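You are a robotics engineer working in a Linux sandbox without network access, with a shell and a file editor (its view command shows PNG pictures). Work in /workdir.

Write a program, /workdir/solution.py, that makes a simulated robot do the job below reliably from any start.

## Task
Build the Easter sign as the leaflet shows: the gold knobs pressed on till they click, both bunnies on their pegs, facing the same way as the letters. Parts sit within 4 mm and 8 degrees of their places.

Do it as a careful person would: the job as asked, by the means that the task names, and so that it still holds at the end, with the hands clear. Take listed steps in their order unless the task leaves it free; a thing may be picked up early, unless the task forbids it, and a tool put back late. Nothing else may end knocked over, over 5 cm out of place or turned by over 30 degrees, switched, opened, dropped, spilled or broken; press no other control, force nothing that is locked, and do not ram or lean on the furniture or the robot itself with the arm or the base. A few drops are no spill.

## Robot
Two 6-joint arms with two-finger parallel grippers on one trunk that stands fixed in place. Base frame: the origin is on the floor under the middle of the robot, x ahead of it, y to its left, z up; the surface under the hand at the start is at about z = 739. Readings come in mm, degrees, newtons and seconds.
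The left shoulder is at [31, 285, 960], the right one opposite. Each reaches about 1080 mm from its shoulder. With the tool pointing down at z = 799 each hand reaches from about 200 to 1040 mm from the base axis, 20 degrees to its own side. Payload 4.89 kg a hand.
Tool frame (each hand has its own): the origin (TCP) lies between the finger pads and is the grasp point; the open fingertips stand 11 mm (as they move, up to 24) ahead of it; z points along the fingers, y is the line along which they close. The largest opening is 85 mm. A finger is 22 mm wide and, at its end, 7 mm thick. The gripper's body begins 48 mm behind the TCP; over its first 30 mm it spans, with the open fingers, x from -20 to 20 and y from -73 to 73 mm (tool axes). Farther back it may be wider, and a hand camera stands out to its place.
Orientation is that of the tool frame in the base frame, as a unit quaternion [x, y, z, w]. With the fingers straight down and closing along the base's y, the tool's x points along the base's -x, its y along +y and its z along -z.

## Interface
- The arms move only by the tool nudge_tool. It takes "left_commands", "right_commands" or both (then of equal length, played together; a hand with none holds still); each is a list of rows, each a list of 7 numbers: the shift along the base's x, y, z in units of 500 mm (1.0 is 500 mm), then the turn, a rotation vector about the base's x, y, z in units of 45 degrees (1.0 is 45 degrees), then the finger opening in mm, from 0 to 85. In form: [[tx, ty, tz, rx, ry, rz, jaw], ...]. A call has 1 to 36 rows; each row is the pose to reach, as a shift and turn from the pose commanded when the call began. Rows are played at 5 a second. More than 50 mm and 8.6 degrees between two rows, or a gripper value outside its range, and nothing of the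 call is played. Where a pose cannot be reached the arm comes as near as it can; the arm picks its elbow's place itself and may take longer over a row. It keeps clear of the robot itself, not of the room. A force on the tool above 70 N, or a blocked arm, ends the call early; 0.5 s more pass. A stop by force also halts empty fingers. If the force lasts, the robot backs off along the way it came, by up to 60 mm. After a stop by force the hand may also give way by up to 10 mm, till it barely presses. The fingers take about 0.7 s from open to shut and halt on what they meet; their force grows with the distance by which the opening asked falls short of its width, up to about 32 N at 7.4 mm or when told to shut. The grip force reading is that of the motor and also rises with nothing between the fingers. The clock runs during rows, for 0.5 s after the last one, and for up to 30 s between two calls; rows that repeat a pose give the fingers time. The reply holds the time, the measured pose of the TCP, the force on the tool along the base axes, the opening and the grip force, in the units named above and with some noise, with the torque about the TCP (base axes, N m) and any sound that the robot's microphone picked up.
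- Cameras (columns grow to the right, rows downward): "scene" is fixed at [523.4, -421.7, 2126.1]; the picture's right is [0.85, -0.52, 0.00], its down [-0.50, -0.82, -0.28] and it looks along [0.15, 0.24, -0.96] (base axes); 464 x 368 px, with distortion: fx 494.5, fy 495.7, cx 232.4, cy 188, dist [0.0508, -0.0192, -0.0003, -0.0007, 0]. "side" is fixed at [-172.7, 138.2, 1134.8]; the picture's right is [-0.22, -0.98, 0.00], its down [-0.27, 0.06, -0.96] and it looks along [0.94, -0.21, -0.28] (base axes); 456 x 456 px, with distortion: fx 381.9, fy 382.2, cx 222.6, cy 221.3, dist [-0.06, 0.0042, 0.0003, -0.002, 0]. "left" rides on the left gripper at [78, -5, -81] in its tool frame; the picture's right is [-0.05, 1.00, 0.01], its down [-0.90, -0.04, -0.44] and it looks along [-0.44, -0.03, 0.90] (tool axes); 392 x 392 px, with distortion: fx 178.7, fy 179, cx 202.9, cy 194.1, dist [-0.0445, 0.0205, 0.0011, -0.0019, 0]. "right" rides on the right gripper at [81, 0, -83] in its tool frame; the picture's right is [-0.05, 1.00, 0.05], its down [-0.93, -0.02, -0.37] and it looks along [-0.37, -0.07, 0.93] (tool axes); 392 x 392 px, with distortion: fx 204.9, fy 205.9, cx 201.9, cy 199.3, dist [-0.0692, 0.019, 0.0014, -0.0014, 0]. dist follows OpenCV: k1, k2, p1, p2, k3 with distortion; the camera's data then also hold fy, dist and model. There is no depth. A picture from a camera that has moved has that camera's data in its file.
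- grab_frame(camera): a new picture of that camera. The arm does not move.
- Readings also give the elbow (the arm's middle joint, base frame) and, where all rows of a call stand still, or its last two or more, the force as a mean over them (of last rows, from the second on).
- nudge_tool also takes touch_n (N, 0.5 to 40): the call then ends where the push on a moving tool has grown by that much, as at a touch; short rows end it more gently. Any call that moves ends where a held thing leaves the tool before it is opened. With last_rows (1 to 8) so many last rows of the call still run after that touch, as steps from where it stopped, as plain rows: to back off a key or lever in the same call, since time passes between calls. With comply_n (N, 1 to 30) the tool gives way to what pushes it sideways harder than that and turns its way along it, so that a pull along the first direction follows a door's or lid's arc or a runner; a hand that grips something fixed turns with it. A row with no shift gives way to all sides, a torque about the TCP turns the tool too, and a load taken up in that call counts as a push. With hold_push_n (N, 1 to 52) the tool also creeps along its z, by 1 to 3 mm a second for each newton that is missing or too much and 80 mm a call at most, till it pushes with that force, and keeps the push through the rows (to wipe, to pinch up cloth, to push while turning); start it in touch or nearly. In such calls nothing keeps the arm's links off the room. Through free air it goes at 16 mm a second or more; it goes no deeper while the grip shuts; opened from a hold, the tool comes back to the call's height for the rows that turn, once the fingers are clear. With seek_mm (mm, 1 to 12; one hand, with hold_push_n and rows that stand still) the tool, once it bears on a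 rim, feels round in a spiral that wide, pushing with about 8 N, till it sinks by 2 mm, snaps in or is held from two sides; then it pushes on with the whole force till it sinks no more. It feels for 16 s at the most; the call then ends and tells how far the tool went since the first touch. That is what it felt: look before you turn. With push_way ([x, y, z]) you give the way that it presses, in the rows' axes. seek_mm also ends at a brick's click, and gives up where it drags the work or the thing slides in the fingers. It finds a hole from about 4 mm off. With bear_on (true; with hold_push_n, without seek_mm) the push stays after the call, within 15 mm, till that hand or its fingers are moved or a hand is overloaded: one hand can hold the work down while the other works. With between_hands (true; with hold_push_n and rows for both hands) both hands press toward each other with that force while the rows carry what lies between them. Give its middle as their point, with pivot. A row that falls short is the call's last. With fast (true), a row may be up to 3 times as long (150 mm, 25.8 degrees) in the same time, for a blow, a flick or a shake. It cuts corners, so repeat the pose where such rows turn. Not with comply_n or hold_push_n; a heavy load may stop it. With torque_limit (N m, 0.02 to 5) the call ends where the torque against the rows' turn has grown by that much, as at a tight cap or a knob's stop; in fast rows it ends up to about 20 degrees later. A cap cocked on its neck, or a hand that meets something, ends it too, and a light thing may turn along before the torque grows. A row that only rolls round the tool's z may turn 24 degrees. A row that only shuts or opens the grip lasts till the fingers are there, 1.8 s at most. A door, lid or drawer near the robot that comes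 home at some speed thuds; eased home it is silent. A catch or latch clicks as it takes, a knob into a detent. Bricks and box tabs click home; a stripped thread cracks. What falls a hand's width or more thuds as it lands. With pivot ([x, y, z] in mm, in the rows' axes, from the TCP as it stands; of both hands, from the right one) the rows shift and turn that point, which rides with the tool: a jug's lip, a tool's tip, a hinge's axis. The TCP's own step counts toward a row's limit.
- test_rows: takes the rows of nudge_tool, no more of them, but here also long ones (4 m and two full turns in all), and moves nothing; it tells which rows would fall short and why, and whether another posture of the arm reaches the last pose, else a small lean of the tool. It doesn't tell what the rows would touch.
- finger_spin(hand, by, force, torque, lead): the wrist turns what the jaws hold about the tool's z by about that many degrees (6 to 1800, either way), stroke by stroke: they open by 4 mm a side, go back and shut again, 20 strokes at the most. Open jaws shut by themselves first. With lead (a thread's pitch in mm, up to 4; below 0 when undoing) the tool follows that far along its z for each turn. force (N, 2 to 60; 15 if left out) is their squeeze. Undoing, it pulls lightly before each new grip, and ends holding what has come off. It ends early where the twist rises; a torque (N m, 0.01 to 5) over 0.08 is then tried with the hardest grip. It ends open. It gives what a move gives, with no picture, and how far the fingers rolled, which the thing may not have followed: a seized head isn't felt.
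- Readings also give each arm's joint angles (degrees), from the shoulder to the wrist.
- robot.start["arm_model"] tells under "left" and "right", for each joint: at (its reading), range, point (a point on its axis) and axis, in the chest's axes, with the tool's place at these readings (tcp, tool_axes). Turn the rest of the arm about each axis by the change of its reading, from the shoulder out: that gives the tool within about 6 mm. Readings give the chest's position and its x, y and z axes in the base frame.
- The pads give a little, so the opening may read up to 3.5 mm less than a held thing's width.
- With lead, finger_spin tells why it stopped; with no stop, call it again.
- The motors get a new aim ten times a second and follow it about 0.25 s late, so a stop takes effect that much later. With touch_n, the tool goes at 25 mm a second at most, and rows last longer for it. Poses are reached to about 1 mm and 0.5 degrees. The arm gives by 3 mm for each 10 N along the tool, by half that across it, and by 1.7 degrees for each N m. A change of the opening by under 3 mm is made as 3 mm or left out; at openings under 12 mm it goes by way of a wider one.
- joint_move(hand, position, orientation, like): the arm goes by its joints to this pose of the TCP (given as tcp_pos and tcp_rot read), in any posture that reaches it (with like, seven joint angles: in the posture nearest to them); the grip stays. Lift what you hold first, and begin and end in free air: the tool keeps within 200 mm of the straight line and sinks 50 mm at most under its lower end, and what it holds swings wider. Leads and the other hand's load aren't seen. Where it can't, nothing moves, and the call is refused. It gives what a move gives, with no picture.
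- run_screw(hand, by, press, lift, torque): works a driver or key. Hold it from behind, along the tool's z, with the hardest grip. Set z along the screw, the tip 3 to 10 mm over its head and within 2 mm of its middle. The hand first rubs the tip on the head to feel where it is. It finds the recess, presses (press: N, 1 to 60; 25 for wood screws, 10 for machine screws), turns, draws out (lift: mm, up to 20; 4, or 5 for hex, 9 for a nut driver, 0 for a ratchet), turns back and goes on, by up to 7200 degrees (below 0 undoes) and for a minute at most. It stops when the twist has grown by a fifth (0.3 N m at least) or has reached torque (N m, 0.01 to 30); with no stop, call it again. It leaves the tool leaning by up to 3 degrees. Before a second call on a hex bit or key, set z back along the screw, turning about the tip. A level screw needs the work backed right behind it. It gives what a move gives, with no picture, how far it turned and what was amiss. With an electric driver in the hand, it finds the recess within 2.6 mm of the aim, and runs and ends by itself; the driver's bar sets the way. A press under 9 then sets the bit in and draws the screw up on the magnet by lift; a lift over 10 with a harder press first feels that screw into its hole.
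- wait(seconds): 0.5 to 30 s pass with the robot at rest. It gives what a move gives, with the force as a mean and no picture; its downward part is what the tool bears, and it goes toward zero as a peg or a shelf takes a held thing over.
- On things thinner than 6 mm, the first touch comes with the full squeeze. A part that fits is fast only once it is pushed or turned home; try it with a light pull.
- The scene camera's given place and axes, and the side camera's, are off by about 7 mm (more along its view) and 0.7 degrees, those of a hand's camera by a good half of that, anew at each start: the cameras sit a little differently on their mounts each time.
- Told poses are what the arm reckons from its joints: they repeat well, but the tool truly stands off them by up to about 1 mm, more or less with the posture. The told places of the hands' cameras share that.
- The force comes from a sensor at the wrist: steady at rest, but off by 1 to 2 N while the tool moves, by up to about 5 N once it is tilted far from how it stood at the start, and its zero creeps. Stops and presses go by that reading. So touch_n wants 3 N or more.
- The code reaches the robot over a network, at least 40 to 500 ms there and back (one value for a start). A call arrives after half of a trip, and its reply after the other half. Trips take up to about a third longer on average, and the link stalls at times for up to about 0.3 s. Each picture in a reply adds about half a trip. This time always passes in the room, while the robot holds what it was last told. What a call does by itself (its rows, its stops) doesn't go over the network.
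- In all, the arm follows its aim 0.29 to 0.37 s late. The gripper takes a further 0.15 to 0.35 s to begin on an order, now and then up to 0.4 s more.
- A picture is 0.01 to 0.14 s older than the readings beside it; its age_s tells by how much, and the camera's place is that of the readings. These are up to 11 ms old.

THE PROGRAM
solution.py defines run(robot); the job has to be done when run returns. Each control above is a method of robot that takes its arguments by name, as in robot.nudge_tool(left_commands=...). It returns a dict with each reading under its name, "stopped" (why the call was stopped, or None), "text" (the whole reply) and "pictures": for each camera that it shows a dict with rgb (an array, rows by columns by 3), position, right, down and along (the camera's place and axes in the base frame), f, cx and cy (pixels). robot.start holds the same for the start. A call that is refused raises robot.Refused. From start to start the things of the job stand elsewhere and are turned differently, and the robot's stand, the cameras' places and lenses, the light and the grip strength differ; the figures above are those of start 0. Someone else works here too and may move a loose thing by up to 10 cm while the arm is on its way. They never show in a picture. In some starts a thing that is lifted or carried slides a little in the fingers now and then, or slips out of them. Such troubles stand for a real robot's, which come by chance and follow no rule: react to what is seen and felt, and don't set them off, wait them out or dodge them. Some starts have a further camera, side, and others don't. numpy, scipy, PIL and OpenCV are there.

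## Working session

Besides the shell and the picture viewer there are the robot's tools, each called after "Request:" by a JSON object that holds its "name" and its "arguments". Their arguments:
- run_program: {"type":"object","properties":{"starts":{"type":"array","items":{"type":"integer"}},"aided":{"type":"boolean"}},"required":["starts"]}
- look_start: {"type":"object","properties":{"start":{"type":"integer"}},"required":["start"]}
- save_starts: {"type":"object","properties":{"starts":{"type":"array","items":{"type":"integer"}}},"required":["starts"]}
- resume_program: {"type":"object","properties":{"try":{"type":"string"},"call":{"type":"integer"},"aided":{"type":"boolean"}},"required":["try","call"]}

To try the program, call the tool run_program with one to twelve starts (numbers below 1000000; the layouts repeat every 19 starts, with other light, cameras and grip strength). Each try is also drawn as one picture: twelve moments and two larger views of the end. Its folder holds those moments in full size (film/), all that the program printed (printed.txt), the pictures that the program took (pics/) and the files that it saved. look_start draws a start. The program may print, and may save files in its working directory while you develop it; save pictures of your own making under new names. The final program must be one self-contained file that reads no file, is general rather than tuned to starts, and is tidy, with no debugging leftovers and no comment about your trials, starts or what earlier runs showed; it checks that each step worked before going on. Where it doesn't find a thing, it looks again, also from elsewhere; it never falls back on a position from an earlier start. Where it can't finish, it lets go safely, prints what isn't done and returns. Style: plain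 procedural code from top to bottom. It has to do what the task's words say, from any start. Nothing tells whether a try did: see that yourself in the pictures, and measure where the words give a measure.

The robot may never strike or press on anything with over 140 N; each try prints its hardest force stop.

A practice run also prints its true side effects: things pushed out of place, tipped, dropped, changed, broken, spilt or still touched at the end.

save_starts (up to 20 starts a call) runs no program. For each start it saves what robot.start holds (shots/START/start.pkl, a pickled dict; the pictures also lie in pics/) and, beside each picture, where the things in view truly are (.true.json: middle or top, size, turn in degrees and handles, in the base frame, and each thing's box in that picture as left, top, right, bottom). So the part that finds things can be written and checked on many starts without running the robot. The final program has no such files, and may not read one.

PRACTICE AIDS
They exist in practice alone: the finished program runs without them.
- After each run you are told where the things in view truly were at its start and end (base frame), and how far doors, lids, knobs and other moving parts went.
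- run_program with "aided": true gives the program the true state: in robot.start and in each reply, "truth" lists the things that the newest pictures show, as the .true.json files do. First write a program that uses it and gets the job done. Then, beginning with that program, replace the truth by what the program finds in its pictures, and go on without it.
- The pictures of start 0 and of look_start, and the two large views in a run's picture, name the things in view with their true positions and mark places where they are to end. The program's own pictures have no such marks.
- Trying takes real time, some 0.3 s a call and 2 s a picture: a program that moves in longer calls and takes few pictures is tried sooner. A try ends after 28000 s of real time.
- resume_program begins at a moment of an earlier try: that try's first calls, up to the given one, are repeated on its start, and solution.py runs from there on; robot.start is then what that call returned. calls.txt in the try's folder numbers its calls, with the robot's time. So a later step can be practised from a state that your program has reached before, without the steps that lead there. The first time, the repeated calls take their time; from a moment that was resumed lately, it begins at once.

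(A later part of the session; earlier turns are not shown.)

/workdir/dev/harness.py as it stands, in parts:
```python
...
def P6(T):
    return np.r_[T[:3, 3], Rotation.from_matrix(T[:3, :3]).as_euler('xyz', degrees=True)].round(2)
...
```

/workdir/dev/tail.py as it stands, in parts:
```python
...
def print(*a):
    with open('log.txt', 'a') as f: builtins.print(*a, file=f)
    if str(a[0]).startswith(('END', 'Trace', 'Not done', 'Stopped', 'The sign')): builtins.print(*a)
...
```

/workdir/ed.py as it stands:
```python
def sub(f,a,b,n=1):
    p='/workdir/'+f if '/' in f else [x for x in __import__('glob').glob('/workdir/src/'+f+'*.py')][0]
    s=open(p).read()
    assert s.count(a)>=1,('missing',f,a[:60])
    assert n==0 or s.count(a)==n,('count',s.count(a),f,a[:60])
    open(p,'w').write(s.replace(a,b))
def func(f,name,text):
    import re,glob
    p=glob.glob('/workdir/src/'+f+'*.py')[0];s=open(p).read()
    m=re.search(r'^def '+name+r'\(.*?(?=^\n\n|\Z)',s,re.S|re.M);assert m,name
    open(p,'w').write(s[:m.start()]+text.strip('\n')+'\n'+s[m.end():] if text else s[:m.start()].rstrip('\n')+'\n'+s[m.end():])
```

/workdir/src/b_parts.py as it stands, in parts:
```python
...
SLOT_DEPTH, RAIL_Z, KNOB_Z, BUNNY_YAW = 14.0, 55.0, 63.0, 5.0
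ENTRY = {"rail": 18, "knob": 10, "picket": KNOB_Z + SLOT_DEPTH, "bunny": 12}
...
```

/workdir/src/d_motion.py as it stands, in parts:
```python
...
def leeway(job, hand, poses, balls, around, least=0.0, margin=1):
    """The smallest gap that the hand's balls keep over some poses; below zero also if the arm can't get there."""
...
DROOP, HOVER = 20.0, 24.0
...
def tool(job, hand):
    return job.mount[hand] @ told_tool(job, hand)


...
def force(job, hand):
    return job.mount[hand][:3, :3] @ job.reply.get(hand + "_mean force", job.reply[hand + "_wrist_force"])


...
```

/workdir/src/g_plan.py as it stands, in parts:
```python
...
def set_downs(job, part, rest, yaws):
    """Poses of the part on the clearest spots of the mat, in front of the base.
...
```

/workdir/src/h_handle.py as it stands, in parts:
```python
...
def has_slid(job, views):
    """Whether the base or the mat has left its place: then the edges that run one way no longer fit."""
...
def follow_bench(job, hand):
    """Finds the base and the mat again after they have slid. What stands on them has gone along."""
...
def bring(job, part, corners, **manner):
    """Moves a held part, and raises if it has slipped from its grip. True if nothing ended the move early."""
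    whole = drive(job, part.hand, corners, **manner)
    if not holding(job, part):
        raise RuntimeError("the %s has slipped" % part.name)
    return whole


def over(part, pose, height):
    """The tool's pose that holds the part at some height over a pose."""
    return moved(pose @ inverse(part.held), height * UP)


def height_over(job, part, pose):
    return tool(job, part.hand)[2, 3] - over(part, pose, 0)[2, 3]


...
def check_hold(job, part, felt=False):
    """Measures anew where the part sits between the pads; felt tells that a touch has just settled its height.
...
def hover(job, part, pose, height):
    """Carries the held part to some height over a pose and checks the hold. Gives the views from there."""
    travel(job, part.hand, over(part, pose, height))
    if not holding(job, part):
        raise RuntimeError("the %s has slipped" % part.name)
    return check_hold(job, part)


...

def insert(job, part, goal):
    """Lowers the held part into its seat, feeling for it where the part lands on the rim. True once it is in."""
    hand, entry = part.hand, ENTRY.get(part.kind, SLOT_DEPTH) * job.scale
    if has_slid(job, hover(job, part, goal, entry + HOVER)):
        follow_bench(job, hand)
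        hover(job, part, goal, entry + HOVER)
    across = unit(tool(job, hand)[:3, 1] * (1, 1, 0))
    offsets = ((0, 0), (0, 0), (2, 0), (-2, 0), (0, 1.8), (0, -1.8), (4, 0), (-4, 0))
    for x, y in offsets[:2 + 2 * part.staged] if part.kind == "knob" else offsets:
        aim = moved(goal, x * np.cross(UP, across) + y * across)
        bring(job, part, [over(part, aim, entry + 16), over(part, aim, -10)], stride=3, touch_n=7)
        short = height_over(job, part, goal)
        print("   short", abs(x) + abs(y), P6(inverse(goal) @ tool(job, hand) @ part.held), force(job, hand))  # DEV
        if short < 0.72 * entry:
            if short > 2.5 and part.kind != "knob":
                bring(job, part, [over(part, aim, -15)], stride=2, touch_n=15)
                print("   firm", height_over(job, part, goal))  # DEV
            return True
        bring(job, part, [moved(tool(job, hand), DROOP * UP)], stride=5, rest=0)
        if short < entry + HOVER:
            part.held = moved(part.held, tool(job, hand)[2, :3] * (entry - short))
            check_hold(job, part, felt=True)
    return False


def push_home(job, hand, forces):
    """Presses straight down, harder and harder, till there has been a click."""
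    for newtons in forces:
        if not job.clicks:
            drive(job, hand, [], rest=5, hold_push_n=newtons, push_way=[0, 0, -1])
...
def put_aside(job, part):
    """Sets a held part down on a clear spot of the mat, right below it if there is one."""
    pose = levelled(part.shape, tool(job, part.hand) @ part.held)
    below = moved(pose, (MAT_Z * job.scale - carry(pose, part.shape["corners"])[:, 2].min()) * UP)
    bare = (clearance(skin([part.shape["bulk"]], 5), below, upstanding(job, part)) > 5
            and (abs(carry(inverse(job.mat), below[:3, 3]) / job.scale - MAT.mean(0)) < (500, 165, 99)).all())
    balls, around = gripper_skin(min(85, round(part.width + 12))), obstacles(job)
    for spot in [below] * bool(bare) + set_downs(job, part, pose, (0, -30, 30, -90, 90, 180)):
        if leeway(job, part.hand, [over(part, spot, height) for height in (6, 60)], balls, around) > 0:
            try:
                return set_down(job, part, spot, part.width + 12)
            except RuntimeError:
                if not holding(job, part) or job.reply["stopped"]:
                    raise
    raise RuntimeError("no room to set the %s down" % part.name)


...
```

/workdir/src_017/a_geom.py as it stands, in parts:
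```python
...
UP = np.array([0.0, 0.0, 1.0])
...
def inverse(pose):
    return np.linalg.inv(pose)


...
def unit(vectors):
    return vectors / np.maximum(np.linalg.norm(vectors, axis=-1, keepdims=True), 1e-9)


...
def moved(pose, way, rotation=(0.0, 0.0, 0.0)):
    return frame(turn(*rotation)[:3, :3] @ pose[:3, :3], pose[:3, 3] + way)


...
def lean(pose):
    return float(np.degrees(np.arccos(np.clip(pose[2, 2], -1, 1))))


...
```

View /workdir/v/a.png

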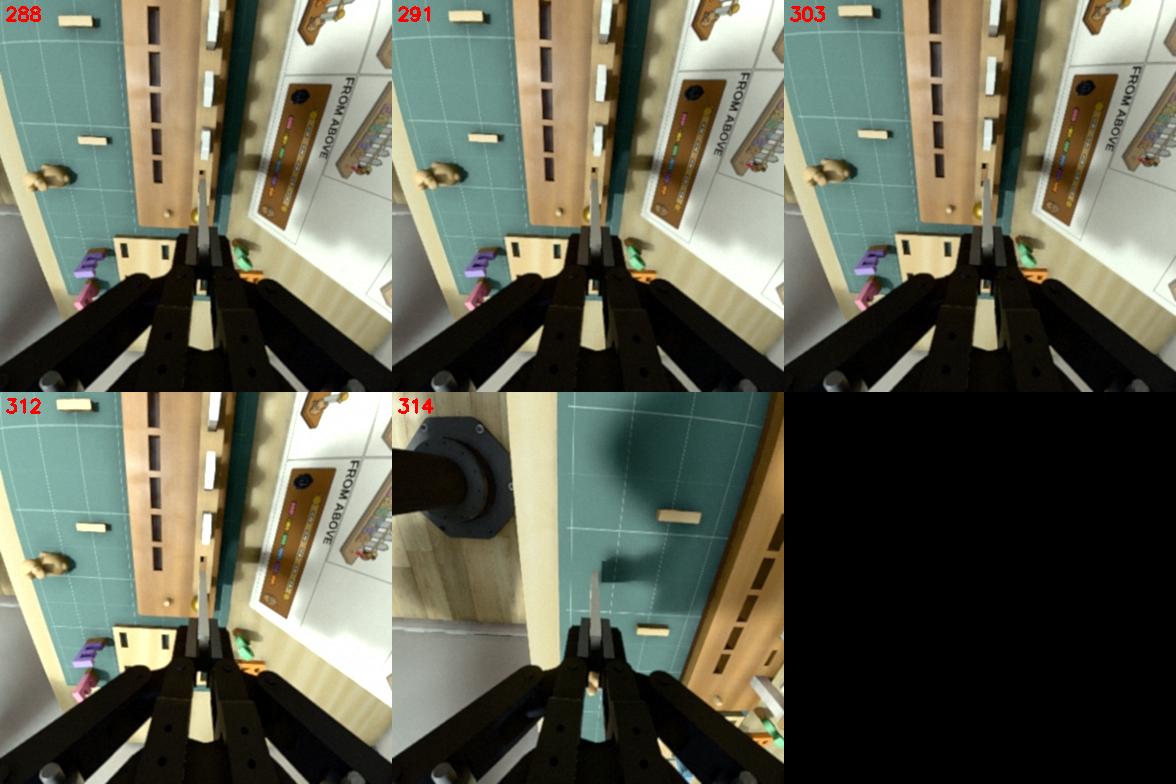

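```bash
cd /workdir && cat ed.py && cat s.sh && cat > e1.py <<'EOF'
from ed import *
func('h_','insert','''def insert(job, part, goal):
    """Lowers the held part into its seat, feeling for it where the part lands on the rim. True once it is in.

    The end of a picket shows well only against the plain wood in front of the fence, so its hold is checked there.
    """
    hand, entry = part.hand, ENTRY.get(part.kind, SLOT_DEPTH) * job.scale
    aside = np.array([0, -27.0 * (part.kind == "picket"), 0])
    if has_slid(job, hover(job, part, moved(goal, aside), entry + HOVER)):
        follow_bench(job, hand)
        hover(job, part, moved(goal, aside), entry + HOVER)
    across = unit(tool(job, hand)[:3, 1] * (1, 1, 0))
    offsets = ((0, 0), (0, 0), (2, 0), (-2, 0), (0, 1.8), (0, -1.8), (4, 0), (-4, 0), (7, 0), (-7, 0))
    for x, y in offsets[:2 + 2 * part.staged] if part.kind == "knob" else offsets:
        aim = moved(goal, x * np.cross(UP, across) + y * across)
        bring(job, part, [over(part, aim, entry + 16), over(part, aim, -10)], stride=3, touch_n=7)
        short = height_over(job, part, goal)
        print("   short", abs(x) + abs(y), P6(inverse(goal) @ tool(job, hand) @ part.held), force(job, hand))  # DEV
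        if short < 0.72 * entry:
            if short > 2.5 and part.kind != "knob":
                bring(job, part, [over(part, aim, -15)], stride=2, touch_n=15)
                print("   firm", height_over(job, part, goal))  # DEV
            return True
        raised = moved(tool(job, hand), DROOP * UP)
        bring(job, part, [raised, moved(raised, aside)], stride=5, rest=0)
        if short < entry + HOVER:
            part.held = moved(part.held, tool(job, hand)[2, :3] * (entry - short))
            check_hold(job, part, felt=True)
    return False
''')
sub('h_','''    """Sets a held part down on a clear spot of the mat, right below it if there is one."""''','''    """Sets a held part down on a clear spot of the mat, right below it if there is one.

    A picket may topple, so it is turned to fall along the mat and not over the table's edge.
    """''')
sub('h_','''    for spot in [below] * bool(bare) + set_downs(job, part, pose, (0, -30, 30, -90, 90, 180)):
        if leeway(''','''    for spot in [below] * bool(bare) + set_downs(job, part, pose, (0, -30, 30, -60, 60, -90, 90, 180)):
        if part.kind == "picket" and lean(spot) < 45 and abs(spot[1, 1]) > 0.3:
            continue
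        if leeway(''')
EOF
python3 e1.py; cat src/e_find.py
```

```text
def sub(f,a,b,n=1):
    p='/workdir/'+f if '/' in f else [x for x in __import__('glob').glob('/workdir/src/'+f+'*.py')][0]
    s=open(p).read()
    assert s.count(a)>=1,('missing',f,a[:60])
    assert n==0 or s.count(a)==n,('count',s.count(a),f,a[:60])
    open(p,'w').write(s.replace(a,b))
def func(f,name,text):
    import re,glob
    p=glob.glob('/workdir/src/'+f+'*.py')[0];s=open(p).read()
    m=re.search(r'^def '+name+r'\(.*?(?=^\n\n|\Z)',s,re.S|re.M);assert m,name
    open(p,'w').write(s[:m.start()]+text.strip('\n')+'\n'+s[m.end():] if text else s[:m.start()].rstrip('\n')+'\n'+s[m.end():])
python3 sm.py "$@" | grep -v 'heard: snap | stopped\|END calls\|sign is built\|Trouble: the .* left the tool' | uniq | cut -c1-135 | awk '/^==/{n=0} n++<22'


# ---------------------------------------------------------------- finding parts

FAIR, SURE = 0.5, 0.62

# How far the outline alone vouches for the parts whose colour, in glare or shade, is much like that of the wood.
BY_OUTLINE = {"rail": 1.0, "R": 0.85, "A": 0.7}


def tones(rgb):
    return np.log(rgb + 12) @ np.array([[1, 0, 1 / 3], [-1, -1, 1 / 3], [0, 1, 1 / 3]], np.float32)


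def likeness(view, colour):
    """From 0 to 1, how much more each pixel looks like a colour than like the picture as a whole."""
    if "tones" not in view:
        view["tones"] = tones(view["smooth"]) - view["cast"]
        bins = np.clip((view["tones"] - (-1, -2, 2.4)) * (30, 20, 6), 0, (63, 63, 19)).astype(int)
        counts, room = np.zeros((64, 64, 20)), view["hidden"] | view["paper"] == 0
        np.add.at(counts, tuple(bins[room].T), 3600 / (room.sum() + 1))
        view["common"] = ndimage.gaussian_filter(counts, 1)[tuple(np.moveaxis(bins, 2, 0))] + 0.03
    if view.get("colour") != colour:
        strength = np.hypot(*colour[:2])
        a, b = (colour[0] / strength, colour[1] / strength) if strength else (0, 1)
        spread = np.array([max(0.09, 0.07 + 0.3 * strength), 0.05 + 0.05 * strength, 0.45]) + 0.06 * (colour[2] < 4)
        off = (view["tones"] - colour) @ np.array([[a, -b, 0], [b, a, 0], [0, 0, 1]]) / spread
        odds = (1 + (off ** 2).sum(2) / 7) ** -5 / (14 * spread.prod() * view["common"])
        view["colour"], view["like"] = colour, np.clip((np.log(odds) + 2) / 5, 0, 1).astype(np.float32)
    return view["like"] * (1 - view["hidden"])


def glance(view, image, points):
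    """An image's values at points of the room, and which of these points are in view."""
    local = carry(inverse(view["camera"]), points)
    pixels = project(view, local)
    pixels = pixels if pixels.ndim == 3 else pixels[None]
    shown = (read(view["hidden"], pixels, cv2.INTER_NEAREST, 1) == 0) & (local[..., 2] > 20)
    return read(image, pixels), shown


def screened(job, views, part):
    """The views, knowing what else may stand in front of a part."""
    screens = job.screens + [(other.shape, other.pose) for other in job.parts
                             if other is not part and other.pose is not None]
    for view in views:
        view["screens"] = screens
    return views


def showing(views, shape, pose, count=4, least=0.3):
    """The views that show a shape best, among those that show at least some share of its outline."""
    sizes = []
    for view in views:
        local = inverse(view["camera"]) @ pose
        sight = inverse(local)[:3, 3] - shape["middle"]
        ahead = shift(z=np.linalg.norm(sight)) @ aligning(sight, -UP)
        bare = dict(view, screens=(), hidden=0 * view["hidden"], f=50, fy=50)
        share = (shape["length"][seen_edges(shape, local, view)].sum()
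                 / (shape["length"][seen_edges(shape, ahead @ shift(*-shape["middle"]), bare)].sum() + 1))
        sizes.append(share / np.linalg.norm(sight) if share > least and np.linalg.norm(sight) < 450 else 0)
    return [views[k] for k in np.argsort(sizes)[::-1][:count] if sizes[k] > 0]


def paint_score(part, pose, views):
    """How well the part's colour fills its outline. Its trim doesn't count, nor does white against the leaflet."""
    total, area, pieces = 0.0, 10.0, part.shape["pieces"]
    painted = [piece for k, piece in enumerate(pieces) if k not in part.shape["trim"]]
    for view in views:
        local = inverse(view["camera"]) @ pose
        sight = inverse(local)[:3, 3] - part.shape["middle"]
        trim = [pieces[k] for k in part.shape["trim"] if (pieces[k].mean(0) - part.shape["middle"]) @ sight > 0]
        ignored = view["hidden"] | silhouette(view, trim, local) | view["paper"] * (part.colour == WHITE)
        rows, columns = np.nonzero(silhouette(view, painted, local) > ignored)
        if len(rows):
            total += np.quantile(likeness(view, part.colour)[rows, columns], 0.6) * len(rows)
            area += len(rows)
    return total / area


def blobs(job, part, views, count):
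    """The points over the table where several views show a patch of the part's colour."""
    x, y, z = np.arange(-620, 621, 5.0), np.arange(-300, 401, 5.0), np.arange(-26, 80, 12.0)
    grid = np.stack(np.meshgrid(x, y, z, indexing="ij"), -1)
    total, seen = np.zeros((len(x), len(y) * len(z))), 1.0
    for view in views:
        known = view["hidden"].copy()
        for shape, pose in view["screens"][1:]:
            known |= grow(silhouette(view, shape["pieces"], inverse(view["camera"]) @ pose), 2)
        like = likeness(view, part.colour) * (1 - known)
        size = (7 if part.kind == "bunny" else 4) * view["f"] / view["camera"][2, 3]
        patch = cv2.GaussianBlur(like, (0, 0), size) - 0.8 * cv2.GaussianBlur(like, (0, 0), 4 * size)
        if "grid" not in view:
            view["grid"] = project(view, carry(inverse(view["camera"]), grid)).reshape(len(x), -1, 2).astype(np.float32)
        values = read(np.dstack([np.sqrt(np.maximum(patch, 0)), np.ones_like(patch)]) * (1 - known[..., None]), view["grid"])
        total, seen = total + values[..., 0], seen + values[..., 1]
    merit = (total / seen).reshape(grid.shape[:3]) - 0.001 * np.maximum(z - part.shape["middle"][2] + 26, 0)
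    for _ in range(count):
        point = grid[np.unravel_index(merit.argmax(), merit.shape)]
        if merit.max() > 0.15:
            yield point
        merit[np.linalg.norm((grid - point) * (1, 1, 0.4), axis=3) < 22] = 0


def resting_turns(shape):
    """The ways in which a shape can lie on a level top, upright first."""
    volumes = [ConvexHull(piece).volume for piece in shape["pieces"]]
    weight = np.average([piece.mean(0) for piece in shape["pieces"]], axis=0, weights=volumes)
    faces = ConvexHull(shape["corners"] - weight).equations
    downs = [-UP]
    for face in faces[np.argsort(-faces[:, 3])]:
        steady = face[3] > -40 and (faces[:, :3] @ (-face[3] * face[:3]) + faces[:, 3]).max() < 0.1
        if steady and (np.array(downs) @ face[:3]).max() < 0.96:
            downs.append(face[:3])
    return [aligning(down, -UP) for down in downs]


def edge_directions(image):
    """The doubled direction of an image's edges as two components, and their energy."""
    dx, dy = (np.atleast_3d(cv2.Sobel(image, cv2.CV_32F, k, 1 - k, scale=0.125)) for k in (1, 0))
    return np.dstack([(dx * dx - dy * dy).sum(2), 2 * (dx * dy).sum(2)]), (dx * dx + dy * dy).sum(2)


def try_turns(part, views, point, turns):
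    """Slides the part's outline over plans of the views, near a point. Gives the best few poses."""
    shape = part.shape
    grain = max(1.3, shape["radius"] / 50)
    play, half = int(shape["radius"] / grain), int(1.3 * shape["radius"] / grain) + 3
    line = np.arange(-play - half, play + half + 1) * grain
    plan = np.dstack([*np.meshgrid(line, line), np.zeros((len(line),) * 2)]) + point
    places = np.vstack([plan[half:-half, half:-half] + UP * z for z in np.arange(-24, 25, 4)])
    sights = []
    for view in views:
        image, shown = glance(view, view["image"], plan)
        directions, energy = edge_directions(image)
        directions /= (energy + 0.7 * cv2.GaussianBlur(energy, (0, 0), 2.5) + 8)[..., None]
        features = np.dstack([glance(view, likeness(view, part.colour), plan)[0] - 0.3, directions])
        lens = view["camera"][:3, 3] - point

        def flatten(points, lens=lens):
            return (lens[:2] + (points - lens)[..., :2] * lens[2] / np.maximum(lens[2] - points[..., 2:], 10)) / grain
        sights.append((features * grow(shown.astype(np.uint8), -1)[..., None], flatten,
                       (flatten(places - point) + play).astype(np.float32)))
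    found = []
    for rotation in turns:
        pose = rotation @ shift(*-shape["middle"])
        merit = 0.0
        for features, flatten, lookup in sights:
            mask = np.zeros((2 * half + 1,) * 2, np.uint8)
            for pieces, ink in ((shape["pieces"], 1), (shape["rims"], 0)):
                for piece in pieces:
                    corners = ((flatten(carry(pose, piece)) + half) * 8).astype(np.int32)
                    cv2.fillConvexPoly(mask, cv2.convexHull(corners), ink, shift=3)
            inside, around = mask.astype(np.float32), (grow(mask, 3) - mask).astype(np.float32)
            directions, energy = edge_directions(cv2.GaussianBlur(inside, (0, 0), 0.7))
            template = np.dstack([0.6 * (inside / (inside.sum() + 1) - around / (around.sum() + 1)), directions / (energy.sum() + 1)])
            merit = merit + cv2.remap(cv2.matchTemplate(features, template, cv2.TM_CCORR), lookup, None, cv2.INTER_LINEAR)
        merit[places[..., 2] + carry(pose, shape["corners"])[:, 2].min() < TABLE_Z - 4] = -9
        found.append((merit.max(), shift(*places.reshape(-1, 3)[merit.argmax()]) @ pose))
    best = []
    for _, pose in sorted(found, key=lambda item: -item[0]):
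        if len(best) < 4 and all(apart(pose, other)[1] > 25 for other in best):
            best.append(pose)
    return best


def rate(part, pose, views):
    """From 0 to about 1, how well the views bear out a pose.

    A bunny's outline hardly shows against its own body.
    Any long straight edge fits the sides of a picket, so its ends have to show too.
    """
    edges = edge_score(part.shape, pose, views) / (0.72 if part.kind == "bunny" else 1.0)
    if part.kind == "picket":
        edges = min(edges, 0.2 + edge_score(some_edges(part.shape, abs(part.shape["along"][:, 2]) < 0.9), pose, views))
    return edges * min(1.0, BY_OUTLINE.get(part.kind, 0.3) + 1.6 * paint_score(part, pose, views))


def levelled(shape, pose):
    """The pose nearest to this one in which the shape rests on a level top."""
    top = max((pose[:3, :3] @ rest[2, :3] for rest in resting_turns(shape)), key=lambda axis: axis[2])
    middle = shift(*carry(pose, shape["middle"]))
    return middle @ aligning(top, UP) @ inverse(middle) @ pose


def face_hole(shape, pose, views):
    """A knob's pose, turned so that its hole lies at the dark spot on it. With no such spot the hole faces down."""
    radius = shape["middle"][2] * 0.87
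    centre, directions = carry(pose, radius * UP), unit(egg((0, 0, 0), 1, count=1500))
    darkness, weight = np.zeros(len(directions)), 0.2
    for view in views:
        sight, grey = view["camera"][:3, 3] - centre, view["smooth"][..., :2].sum(2) + 10
        size = int(6 * view["f"] / np.linalg.norm(sight))
        hollow = cv2.GaussianBlur(1 - grey / grow(grow(grey, size), -size), (0, 0), 1)
        values, shown = glance(view, hollow, centre + radius * directions)
        facing = shown[0] * np.clip(5 * directions @ unit(sight) - 0.5, 0, 1)
        darkness, weight = darkness + facing * values[0], weight + facing
    hole = directions[(darkness / weight).argmax()] if (darkness / weight).max() > 0.45 else -UP
    return shift(*centre) @ aligning(-UP, hole) @ shift(z=-radius)


def refit(part, pose, views):
    """Fits a part near a pose, also from poses that look much the same. Gives a score and the pose."""
    def fitted(guess, tilt=2):
        spread = [3, 3, 3] + ([0, 0, 0] if part.kind == "knob" else [tilt, tilt, 4])
        guess = fit(part.shape, guess, views, spread, (4, 3, 2, 1.5, 1, 1))
        return rate(part, guess, views), guess

    best = fitted(pose)
    if part.kind == "knob":
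        return fitted(face_hole(part.shape, best[1], views))
    changes = [turn(*axis * 180) for axis in np.eye(3)] if part.kind in tuple("EASTR") else []
    if part.kind == "rail":
        changes = [shift(x=side * part.shape["rims"][3][:, 0].mean()) for side in (-1, -1, 1, 1)]
    if part.kind == "bunny" or best[0] < SURE:
        changes += [turn(*axis * angle) for axis in np.eye(3) for angle in (-15, 15)]
    middle = shift(*part.shape["middle"])
    for change in changes:
        other = fitted(best[1] @ middle @ change @ inverse(middle))
        if other[0] > best[0] + 0.02:
            best = other
    level = fitted(levelled(part.shape, best[1]), 0)
    return level if level[0] > best[0] - 0.025 else best


def room_for(job, part, pose):
    """Whether the part could be there without sitting inside something else."""
    points = carry(pose, part.shape["points"][::5] * 0.7 + part.shape["middle"] * 0.3)
    sunk = points[:, 2] < TABLE_Z * job.scale
    for shape, place in screened(job, [{}], part)[0]["screens"]:
        local = carry(inverse(place), points)
        solid = depth_inside(shape, local).max(1) > 0
        for rim in shape["rims"]:
            solid &= (np.clip(local, rim.min(0), rim.max(0)) != local)[:, :2].any(1)
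        sunk |= solid
    return bool(sunk.mean() < 0.25)


def guesses(job, part, views, tumbled):
    """Poses worth a fit: in the part's holder or where it was to go, then at patches of its colour, upright first."""
    seats = [job.mat @ shift(*np.multiply(seat, job.scale)) for seat in SEATS.get(part.kind, ())]
    seats += [moved(place.goal, rise * job.scale * UP) for step in job.steps for place in step
              for rise in (0, SLOT_DEPTH) if place.name == part.name and place.tries]
    seats = [(pose, showing(views, part.shape, pose)) for pose in seats if room_for(job, part, pose)]
    for pose, near in sorted(seats, key=lambda seat: -paint_score(part, *seat)):
        yield [pose, pose @ turn(z=180)][:1 if part.kind in SYMMETRY else 2], near
    yaws = np.arange(0, 360 / SYMMETRY.get(part.kind, 1), min(15.0, 450 / part.shape["radius"]))
    turns = [turn(z=yaw) @ rest for rest in resting_turns(part.shape) for yaw in yaws]
    if part.kind == "knob":
        turns = turns[:1]
    elif tumbled:
        turns = [frame(axes, (0, 0, 0)) for axes in Rotation.random(1500, random_state=1).as_matrix()]
    turns = [rotation for rotation in turns if part.kind != "rail" or lean(rotation) < 100]
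    points = [carry(pose, part.shape["middle"]) for pose, _ in seats if part.kind not in tuple("EASTR")]
    points += blobs(job, part, views, 3 if tumbled else 7)
    spots = [(point, showing(views, part.shape, shift(*point - part.shape["middle"]))) for point in points]
    for some, (point, near) in itertools.product((turns[:len(yaws)], turns[len(yaws):]), spots):
        if len(near) > 1:
            yield try_turns(part, near[:3], point, some), near


def search(job, part, views, tumbled=False):
    """Looks for a part anywhere in the views, at rest on a level top or tumbled any way. Gives a score and a pose."""
    views = screened(job, views, part)
    spread = [4, 4, 4] + ([0, 0, 0] if part.kind == "knob" else [10, 10, 10] if tumbled else [2, 2, 8])
    best = (0.0, None)
    for poses, near in guesses(job, part, views, tumbled):
        for pose in poses if len(near) > 1 else ():
            pose = fit(part.shape, fit(part.shape, pose, near, spread, (3, 2, 1.5)), near, spread, (1.5, 1, 1))
            score = rate(part, pose, showing(views, part.shape, pose, 5)) * room_for(job, part, pose)
            best = max(best, (score, pose), key=lambda item: item[0])
        if best[0] > SURE:
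            break
    return best


def review(job, views, subject=None, tumbled=False):
    """Checks the loose parts against new views, taken of a subject, and looks in them for the missing ones."""
    for part in job.parts:
        if part.pose is not None and part.place is None:
            near = showing(screened(job, views, part), part.shape, part.pose, least=0.15 if part is subject else 0.6)
            if len(near) > 1:
                score, pose = refit(part, part.pose, near)
                print("   refit", part.name, part is subject, round(score, 2), np.round(apart(pose, part.pose), 1)) if part is subject or score < FAIR else 0  # DEV
                stayed = max(apart(pose, part.pose)) < 2.5
                if score < FAIR * (0.6 if part is not subject else 0.7 if stayed else 0.9):
                    part.hint, part.pose = carry(part.pose, part.shape["middle"]), None
                elif part is subject or score > SURE:
                    part.pose = pose
    for part in job.parts:
        if part.pose is None and part.hand is None:
            score, pose = search(job, part, views)
            if tumbled and score < SURE:
                score, pose = max((score, pose), search(job, part, views, True), key=lambda item: item[0])
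            print("   search", part.name, round(score, 2), pose is not None and P6(pose), len(LOG)) if len(LOG) > 90 or score < SURE else 0  # DEV
            if score > FAIR:
                part.pose, part.hint = pose, None
            elif score > 0.6 * FAIR:
                part.hint = carry(pose, part.shape["middle"])
```

```bash
cd /workdir && cat src/f_setup.py build.py dev/harness.py sm.py; awk 'length>120 && !/# DEV/ {print FILENAME": "FNR": "length}' src/*.py
```

```text
# ---------------------------------------------------------------- getting to know the bench

def find_sign(job):
    """Sets the sign's frame roughly, from the fixed cameras, else from the hands'."""
    guess = shift(720, 0, 772) @ turn(z=-90)
    for again in (False, True):
        for name in [name for name in ("scene", "left", "right", "side") if name in job.robot.start["pictures"]]:
            reply = job.robot.grab_frame(camera=name) if again else job.robot.start
            view = make_view(reply["pictures"][name])
            score, pose, _ = spot_base(view, guess, 640, 4, np.arange(-85, 86, 2.5), [job.scale])
            if score > 0.018:
                job.stand = {hand: inverse(pose) for hand in HANDS}
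                job.mount = dict(job.stand)
                return
        for hand in HANDS:
            park(job, hand)
    raise RuntimeError("the base is not in sight")


def furnish(job, easel=EASEL):
    """Lists what the hands keep clear of, such as the wall at the table's right end. Gives what may hide a part."""
    job.shapes = kit_shapes(job.scale)
    bench = bench_shape(job.shapes, job.mat)
    room = [carry(job.table, piece * job.scale) for piece in (TABLE, box(645, 900, -1500, 900, -800, 1500))]
    job.fixtures = [obstacle(piece) for piece in room + bench["pieces"] + [carry(job.leaflet, easel)]]
    return [(bench, np.eye(4)), (make_shape([LEAFLET], spacing=8), job.leaflet)]


def calibrate(job, hand, views, shape, spread, matches=()):
    """Adjusts the sign's frame, the camera's seat on the hand and the kit's size until the views agree."""
    def shape_in(view):
        return lambda x: inverse(view["camera"] @ twist(x[6:])) @ twist(x) @ np.diag([x[12] / 100] * 3 + [1])

    values = prior = np.r_[np.zeros(12), 100 * job.scale]
    for reach in (100, 20, 3):
        values = adjust([(edges, shape_in(view)) for edges, view in zip(matches, views)], values, prior, spread, reach)
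    for reach in (2, 1.5, 1, 1):
        terms = [(match_edges(shape, shape_in(view)(values), view, reach), shape_in(view)) for view in views]
        values = adjust(terms, values, prior, spread, reach)
    job.stand[hand] = inverse(twist(values)) @ job.stand[hand]
    job.eye[hand] = job.eye[hand] @ twist(values[6:])
    job.scale = values[12] / 100
    return [aim_view(job, view) for view in views]


def study_base(job, hand):
    """Looks at the base from several sides and calibrates on it."""
    side = -1 if hand == "left" else 1
    base = make_shape([BASE_PLATE], BASE_RIMS, spacing=3.5)
    views, matches = [], []
    for x, yaw, tilt, back in ((20, 0, 0, 190), (30, -75, 0, 150), (100, -20, -18, 140), (0, 10, 22, 160),
                               (30, 75, 0, 150)):
        for ease in (0, 1, 2, 3):
            pose = (shift(side * (x + 40 * ease), -25 - 20 * ease) @ pointing(yaw, tilt + 4 * ease)
                    @ shift(-25, 0, -back))
            if leeway(job, hand, [pose], gripper_skin(85), job.fixtures, 20) >= 20:
                travel(job, hand, pose)
                view = photograph(job, hand)
                score, spot, scale = spot_base(view, inverse(job.stand[hand]), 300, 2, np.arange(-4, 4.1),
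                                               np.arange(0.86, 1.1, 0.015))
                if score > 0.018:
                    view["hidden"] = grow(view["hidden"], 10)
                    spot = fit(base, job.stand[hand] @ spot @ np.diag([scale] * 3 + [1]), [view], [9, 9, 9, 1, 1, 2])
                    views.append(view)
                    matches.append(match_edges(base, inverse(view["camera"]) @ spot, view, 1))
                break
    if len(views) < 3:
        raise RuntimeError("the %s camera doesn't show the base well enough" % hand)
    return calibrate(job, hand, views, base, [40, 40, 40, 0.05, 0.05, 5, 4, 4, 7, 0.4, 0.4, 0.4, 5], matches)


def touch_base(job, hand):
    """Feels the base's top with the fingertips, which settles how far the camera sits behind them."""
    side = -1 if hand == "left" else 1
    spots = [shift(side * x * job.scale, y * job.scale, tip_reach(14) + 0.3) @ pointing()
             for x, y in ((60, 6), (120, 6), (150, -42), (182, -42))]
    spot = next((spot for spot in spots if posture(job, hand, moved(spot, 60 * UP)) is not None), None)
    if spot is None:
        return
    travel(job, hand, moved(spot, 60 * UP))
    drive(job, hand, [moved(spot, 16 * UP)], jaw=14, stride=15)
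    if not drive(job, hand, [moved(spot, -8 * UP)], stride=3, rest=0, touch_n=5):
        error = tool(job, hand)[2, 3] - spot[2, 3]
        if abs(error) < 6:
            job.stand[hand] = shift(z=-error) @ job.stand[hand]
            job.eye[hand] = shift(z=-error) @ job.eye[hand]
    drive(job, hand, [moved(spot, 60 * UP)], stride=15)


def colour_cast(views):
    """How a camera tints the mat and the leaflet's paper."""
    points = np.array([(x, y, MAT_Z) for x in range(-150, 151, 10) for y in (-200, -180, -160)], float)
    mat = tones(np.vstack([values[shown] for values, shown in (glance(view, view["smooth"], points) for view in views)]))
    paper = tones(np.vstack([view["smooth"][grow(view["paper"], -5) > view["hidden"]] for view in views]))
    blank = paper[paper[:, 2] >= np.median(paper[:, 2])]
    return ((np.median(mat, axis=0) + np.median(blank, axis=0)) / 2 - (-0.155, 0.06, 5.14)).astype(np.float32)


def find_leaflet(views, scale):
    """The leaflet's pose; it stands on its easel somewhere behind the base."""
    def best_of(guesses, reaches):
        poses = [fit(shape, guess, views, [20, 20, 0, 0, 0, 4], reaches) for guess in guesses]
        return max(poses, key=lambda pose: edge_score(shape, pose, views))

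    shape = make_shape([LEAFLET], spacing=8)
    rough = best_of([shift(x, 134 * scale, TABLE_Z * scale + 4.5) for x in range(-120, 121, 24)], (12, 8, 5, 3, 2, 1))
    return best_of([shift(*rough[:3, 3]) @ shift(y=y) @ turn(z=yaw)
                    for y in range(-16, 17, 8) for yaw in range(-9, 10, 3)], (5, 3, 2, 1))


def read_leaflet(job, views):
    """The letters and the bunnies from left to right, as the leaflet's plan from above shows them."""
    def darkest_and_bluest(x0, x1, y0, y1):
        points = [(x, y, 0) for x in np.arange(x0, x1, 1.5) for y in np.arange(y0, y1, 1.5)]
        points = carry(job.leaflet @ turn(x=60), points)
        seen = [tones(rgb[0]) - view["cast"] for view in views
                for rgb, shown in [glance(view, view["smooth"], points)] if shown.all()]
        if not seen:
            raise RuntimeError("the leaflet's plan is not in sight")
        return np.median([(patch[:, 2].min(), (patch[:, 1] - patch[:, 0]).max()) for patch in seen], axis=0)

    first, fifth = darkest_and_bluest(48, 59, 27, 40)[1], darkest_and_bluest(125, 136, 27, 40)[1]
    left, right = darkest_and_bluest(14, 30, 28, 48)[0], darkest_and_bluest(173, 189, 28, 48)[0]
    vowels = ["pink E", "purple E"][::1 if first < fifth else -1]
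    return ([vowels[0], "yellow A", "green S", "blue T", vowels[1], "orange R"],
            ["black bunny", "beige bunny"][::1 if left < right else -1])


def get_acquainted(job):
    """Finds the sign, calibrates both hands and surveys the table. Gives the views."""
    find_sign(job)
    furnish(job, LEAFLET * (1.5, 1, 1) + (0, 100, -30))
    park(job, "right")
    bench, views, scales = bench_shape(kit_shapes(1.0), job.mat), [], []
    for hand in HANDS:
        seen = study_base(job, hand)
        touch_base(job, hand)
        seen += survey(job, hand)
        slips = [np.r_[difference(job.told_eye[hand], view["told_eye"])] for view in seen]
        job.told_eye[hand] = moved(job.told_eye[hand], *np.mean(slips, axis=0).reshape(2, 3))
        seen = [aim_view(job, view) for view in seen]
        views += calibrate(job, hand, seen, bench, [3, 3, 0, 0.1, 0.1, 0.5, 3, 3, 3, 0.3, 0.3, 0.3, 1])
        scales.append(job.scale)
    job.scale = float(np.mean(scales))
    job.leaflet = find_leaflet(views, job.scale)
    job.screens = furnish(job)
    job.grasps = {kind: list_grasps(kind, job.shapes[kind], job.scale) for kind in GRIPS}
    job.parts = [SimpleNamespace(name=name, kind=kind, colour=colour, shape=job.shapes[kind], pose=None, hint=None,
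                                 hand=None, held=None, width=0.0, misses=0, staged=0, place=None)
                 for name, kind, colour in KIT]
    for hand in HANDS:
        job.cast[hand] += colour_cast([aim_view(job, view) for view in views if view["hand"] == hand])
    return views


def new_job(robot):
    job = SimpleNamespace(robot=robot, reply=robot.start, scale=0.96, parts=[], fixtures=[], screens=[], busy=None,
                          jaw=dict.fromkeys(HANDS, 85.0), mount=dict.fromkeys(HANDS, np.eye(4)),
                          steps=[], troubles=0, clicks=0, tried=[])
    job.cast = {hand: np.zeros(3, np.float32) for hand in HANDS}
    job.aim = {hand: told_tool(job, hand) for hand in HANDS}
    job.told_eye = {hand: inverse(job.aim[hand]) @ make_view(robot.start["pictures"][hand])["told"] for hand in HANDS}
    job.eye = dict(job.told_eye)
    job.mat = job.table = job.leaflet = np.eye(4)
    return job
import glob,sys
s=''.join(open(f).read() for f in sorted(glob.glob('/workdir/src/*.py')))
if 'final' in sys.argv: s=''.join(l for l in s.splitlines(True) if '# DEV' not in l)
else: s+=open('/workdir/dev/harness.py').read()+open('/workdir/dev/tail.py').read()+''.join(open('/workdir/dev/'+f).read() for f in sys.argv[1:])
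compile(s,'solution.py','exec');open('/workdir/solution.py','w').write(s);print(len(s.splitlines()),'lines')


# ---- dev harness
import pickle, time, traceback, warnings
warnings.filterwarnings("ignore", "Gimbal")
np.set_printoptions(precision=2, suppress=True, linewidth=220)
LOG, VIEWS = [], []
class Tap:
    def __init__(s, robot):
        s.r = robot; s.start = robot.start; s.Refused = robot.Refused; s.truth = robot.start.get('truth')
        LOG.append(('start', {}, robot.start))
    def __getattr__(s, name):
        def call(**kw):
            if len(LOG) > 850: raise ValueError('dev cap')
            r = getattr(s.r, name)(**kw)
            LOG.append((name, kw, r))
            s.truth = r.get('truth') or s.truth
            extra = [l for l in r['text'].split('\n') if not l.startswith(('left_', 'right_', 'chest', 'time_s', 'taken', 'left joints', 'right joints', 'stops so far', 'hardest'))]
            if extra: print('   #%d' % (len(LOG) - 1), ' | '.join(extra).replace("; the commanded pose now lies on the row's line, as far along as the tool got",'').replace('the force on the tool changed by as much as was asked','touch')[:260])
            return r
        return call
def P6(T):
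    return np.r_[T[:3, 3], Rotation.from_matrix(T[:3, :3]).as_euler('xyz', degrees=True)].round(2)
def slim(view):
    return {k: v for k, v in view.items() if k in ('rgb','position','right','down','along','f','fy','cx','cy','dist','hand','jaw','tool','camera','tag','truth','told_eye')}
# compact summary of run logs
import sys,re,glob
for d in sorted(sum([glob.glob('/workdir/runs/'+a+'*') for a in sys.argv[1:]],[])):
    print('==',d.split('/')[-1]);cur=''
    for l in open(d+'/log.txt'):
        l=re.sub(r'\s+',' ',l).strip().replace('[ ','[').replace(' ]',']');w=l.split()
        show=False
        if re.search(r'(left|right) \d+ (True|False) \[',l): cur=w[0]+'#'+w[-1];continue
        if w[0]=='still': show=float(re.search(r' \d (\S+) \[',l)[1])<(.33 if 'bunny' in l else .5) and ' 0 0.0 ' not in l
        elif w[0]=='refit': show=float(re.search(r'(True|False) (\S+)',l)[2])<(.53 if 'True' in l else .36)
        elif w[0]=='gap': show=abs(float(w[1]))>1.2
        elif w[0]=='hold':
            r=eval(l[l.index('['):l.rindex(']')+1]);show=w[-1]=='True' or abs(r[0][1][0])>1.5 or r[0][0]<.3
        elif w[0]=='short': show=w[1]!='0' or float(w[4])>4 or float(w[4])<-2.5
        elif w[0]=='=>': show=w[-1]!='True'
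        elif w[0]=='push': show=w[1]=='52'
        elif w[0]=='search': show=float(re.search(r' (0\.\d+) ',l)[1])<.55 or int(w[-1])>90
        elif w[0][0]=='#': show=not(l.endswith('touch') and 'heard' not in l or l.endswith('heard: snap'))
        else: show=True
        if show: print(' ',cur,l[:130].replace('; the commanded pose is now the measured one',''))
src/b_parts.py: 54: 128
src/c_vision.py: 65: 126
src/d_motion.py: 82: 123
src/d_motion.py: 116: 125
src/e_find.py: 95: 125
src/e_find.py: 156: 134
src/e_find.py: 157: 122
src/f_setup.py: 95: 121
src/g_plan.py: 7: 123
src/g_plan.py: 28: 121
src/g_plan.py: 46: 140
src/g_plan.py: 55: 123
src/h_handle.py: 69: 123
src/h_handle.py: 72: 124
src/h_handle.py: 202: 123
```

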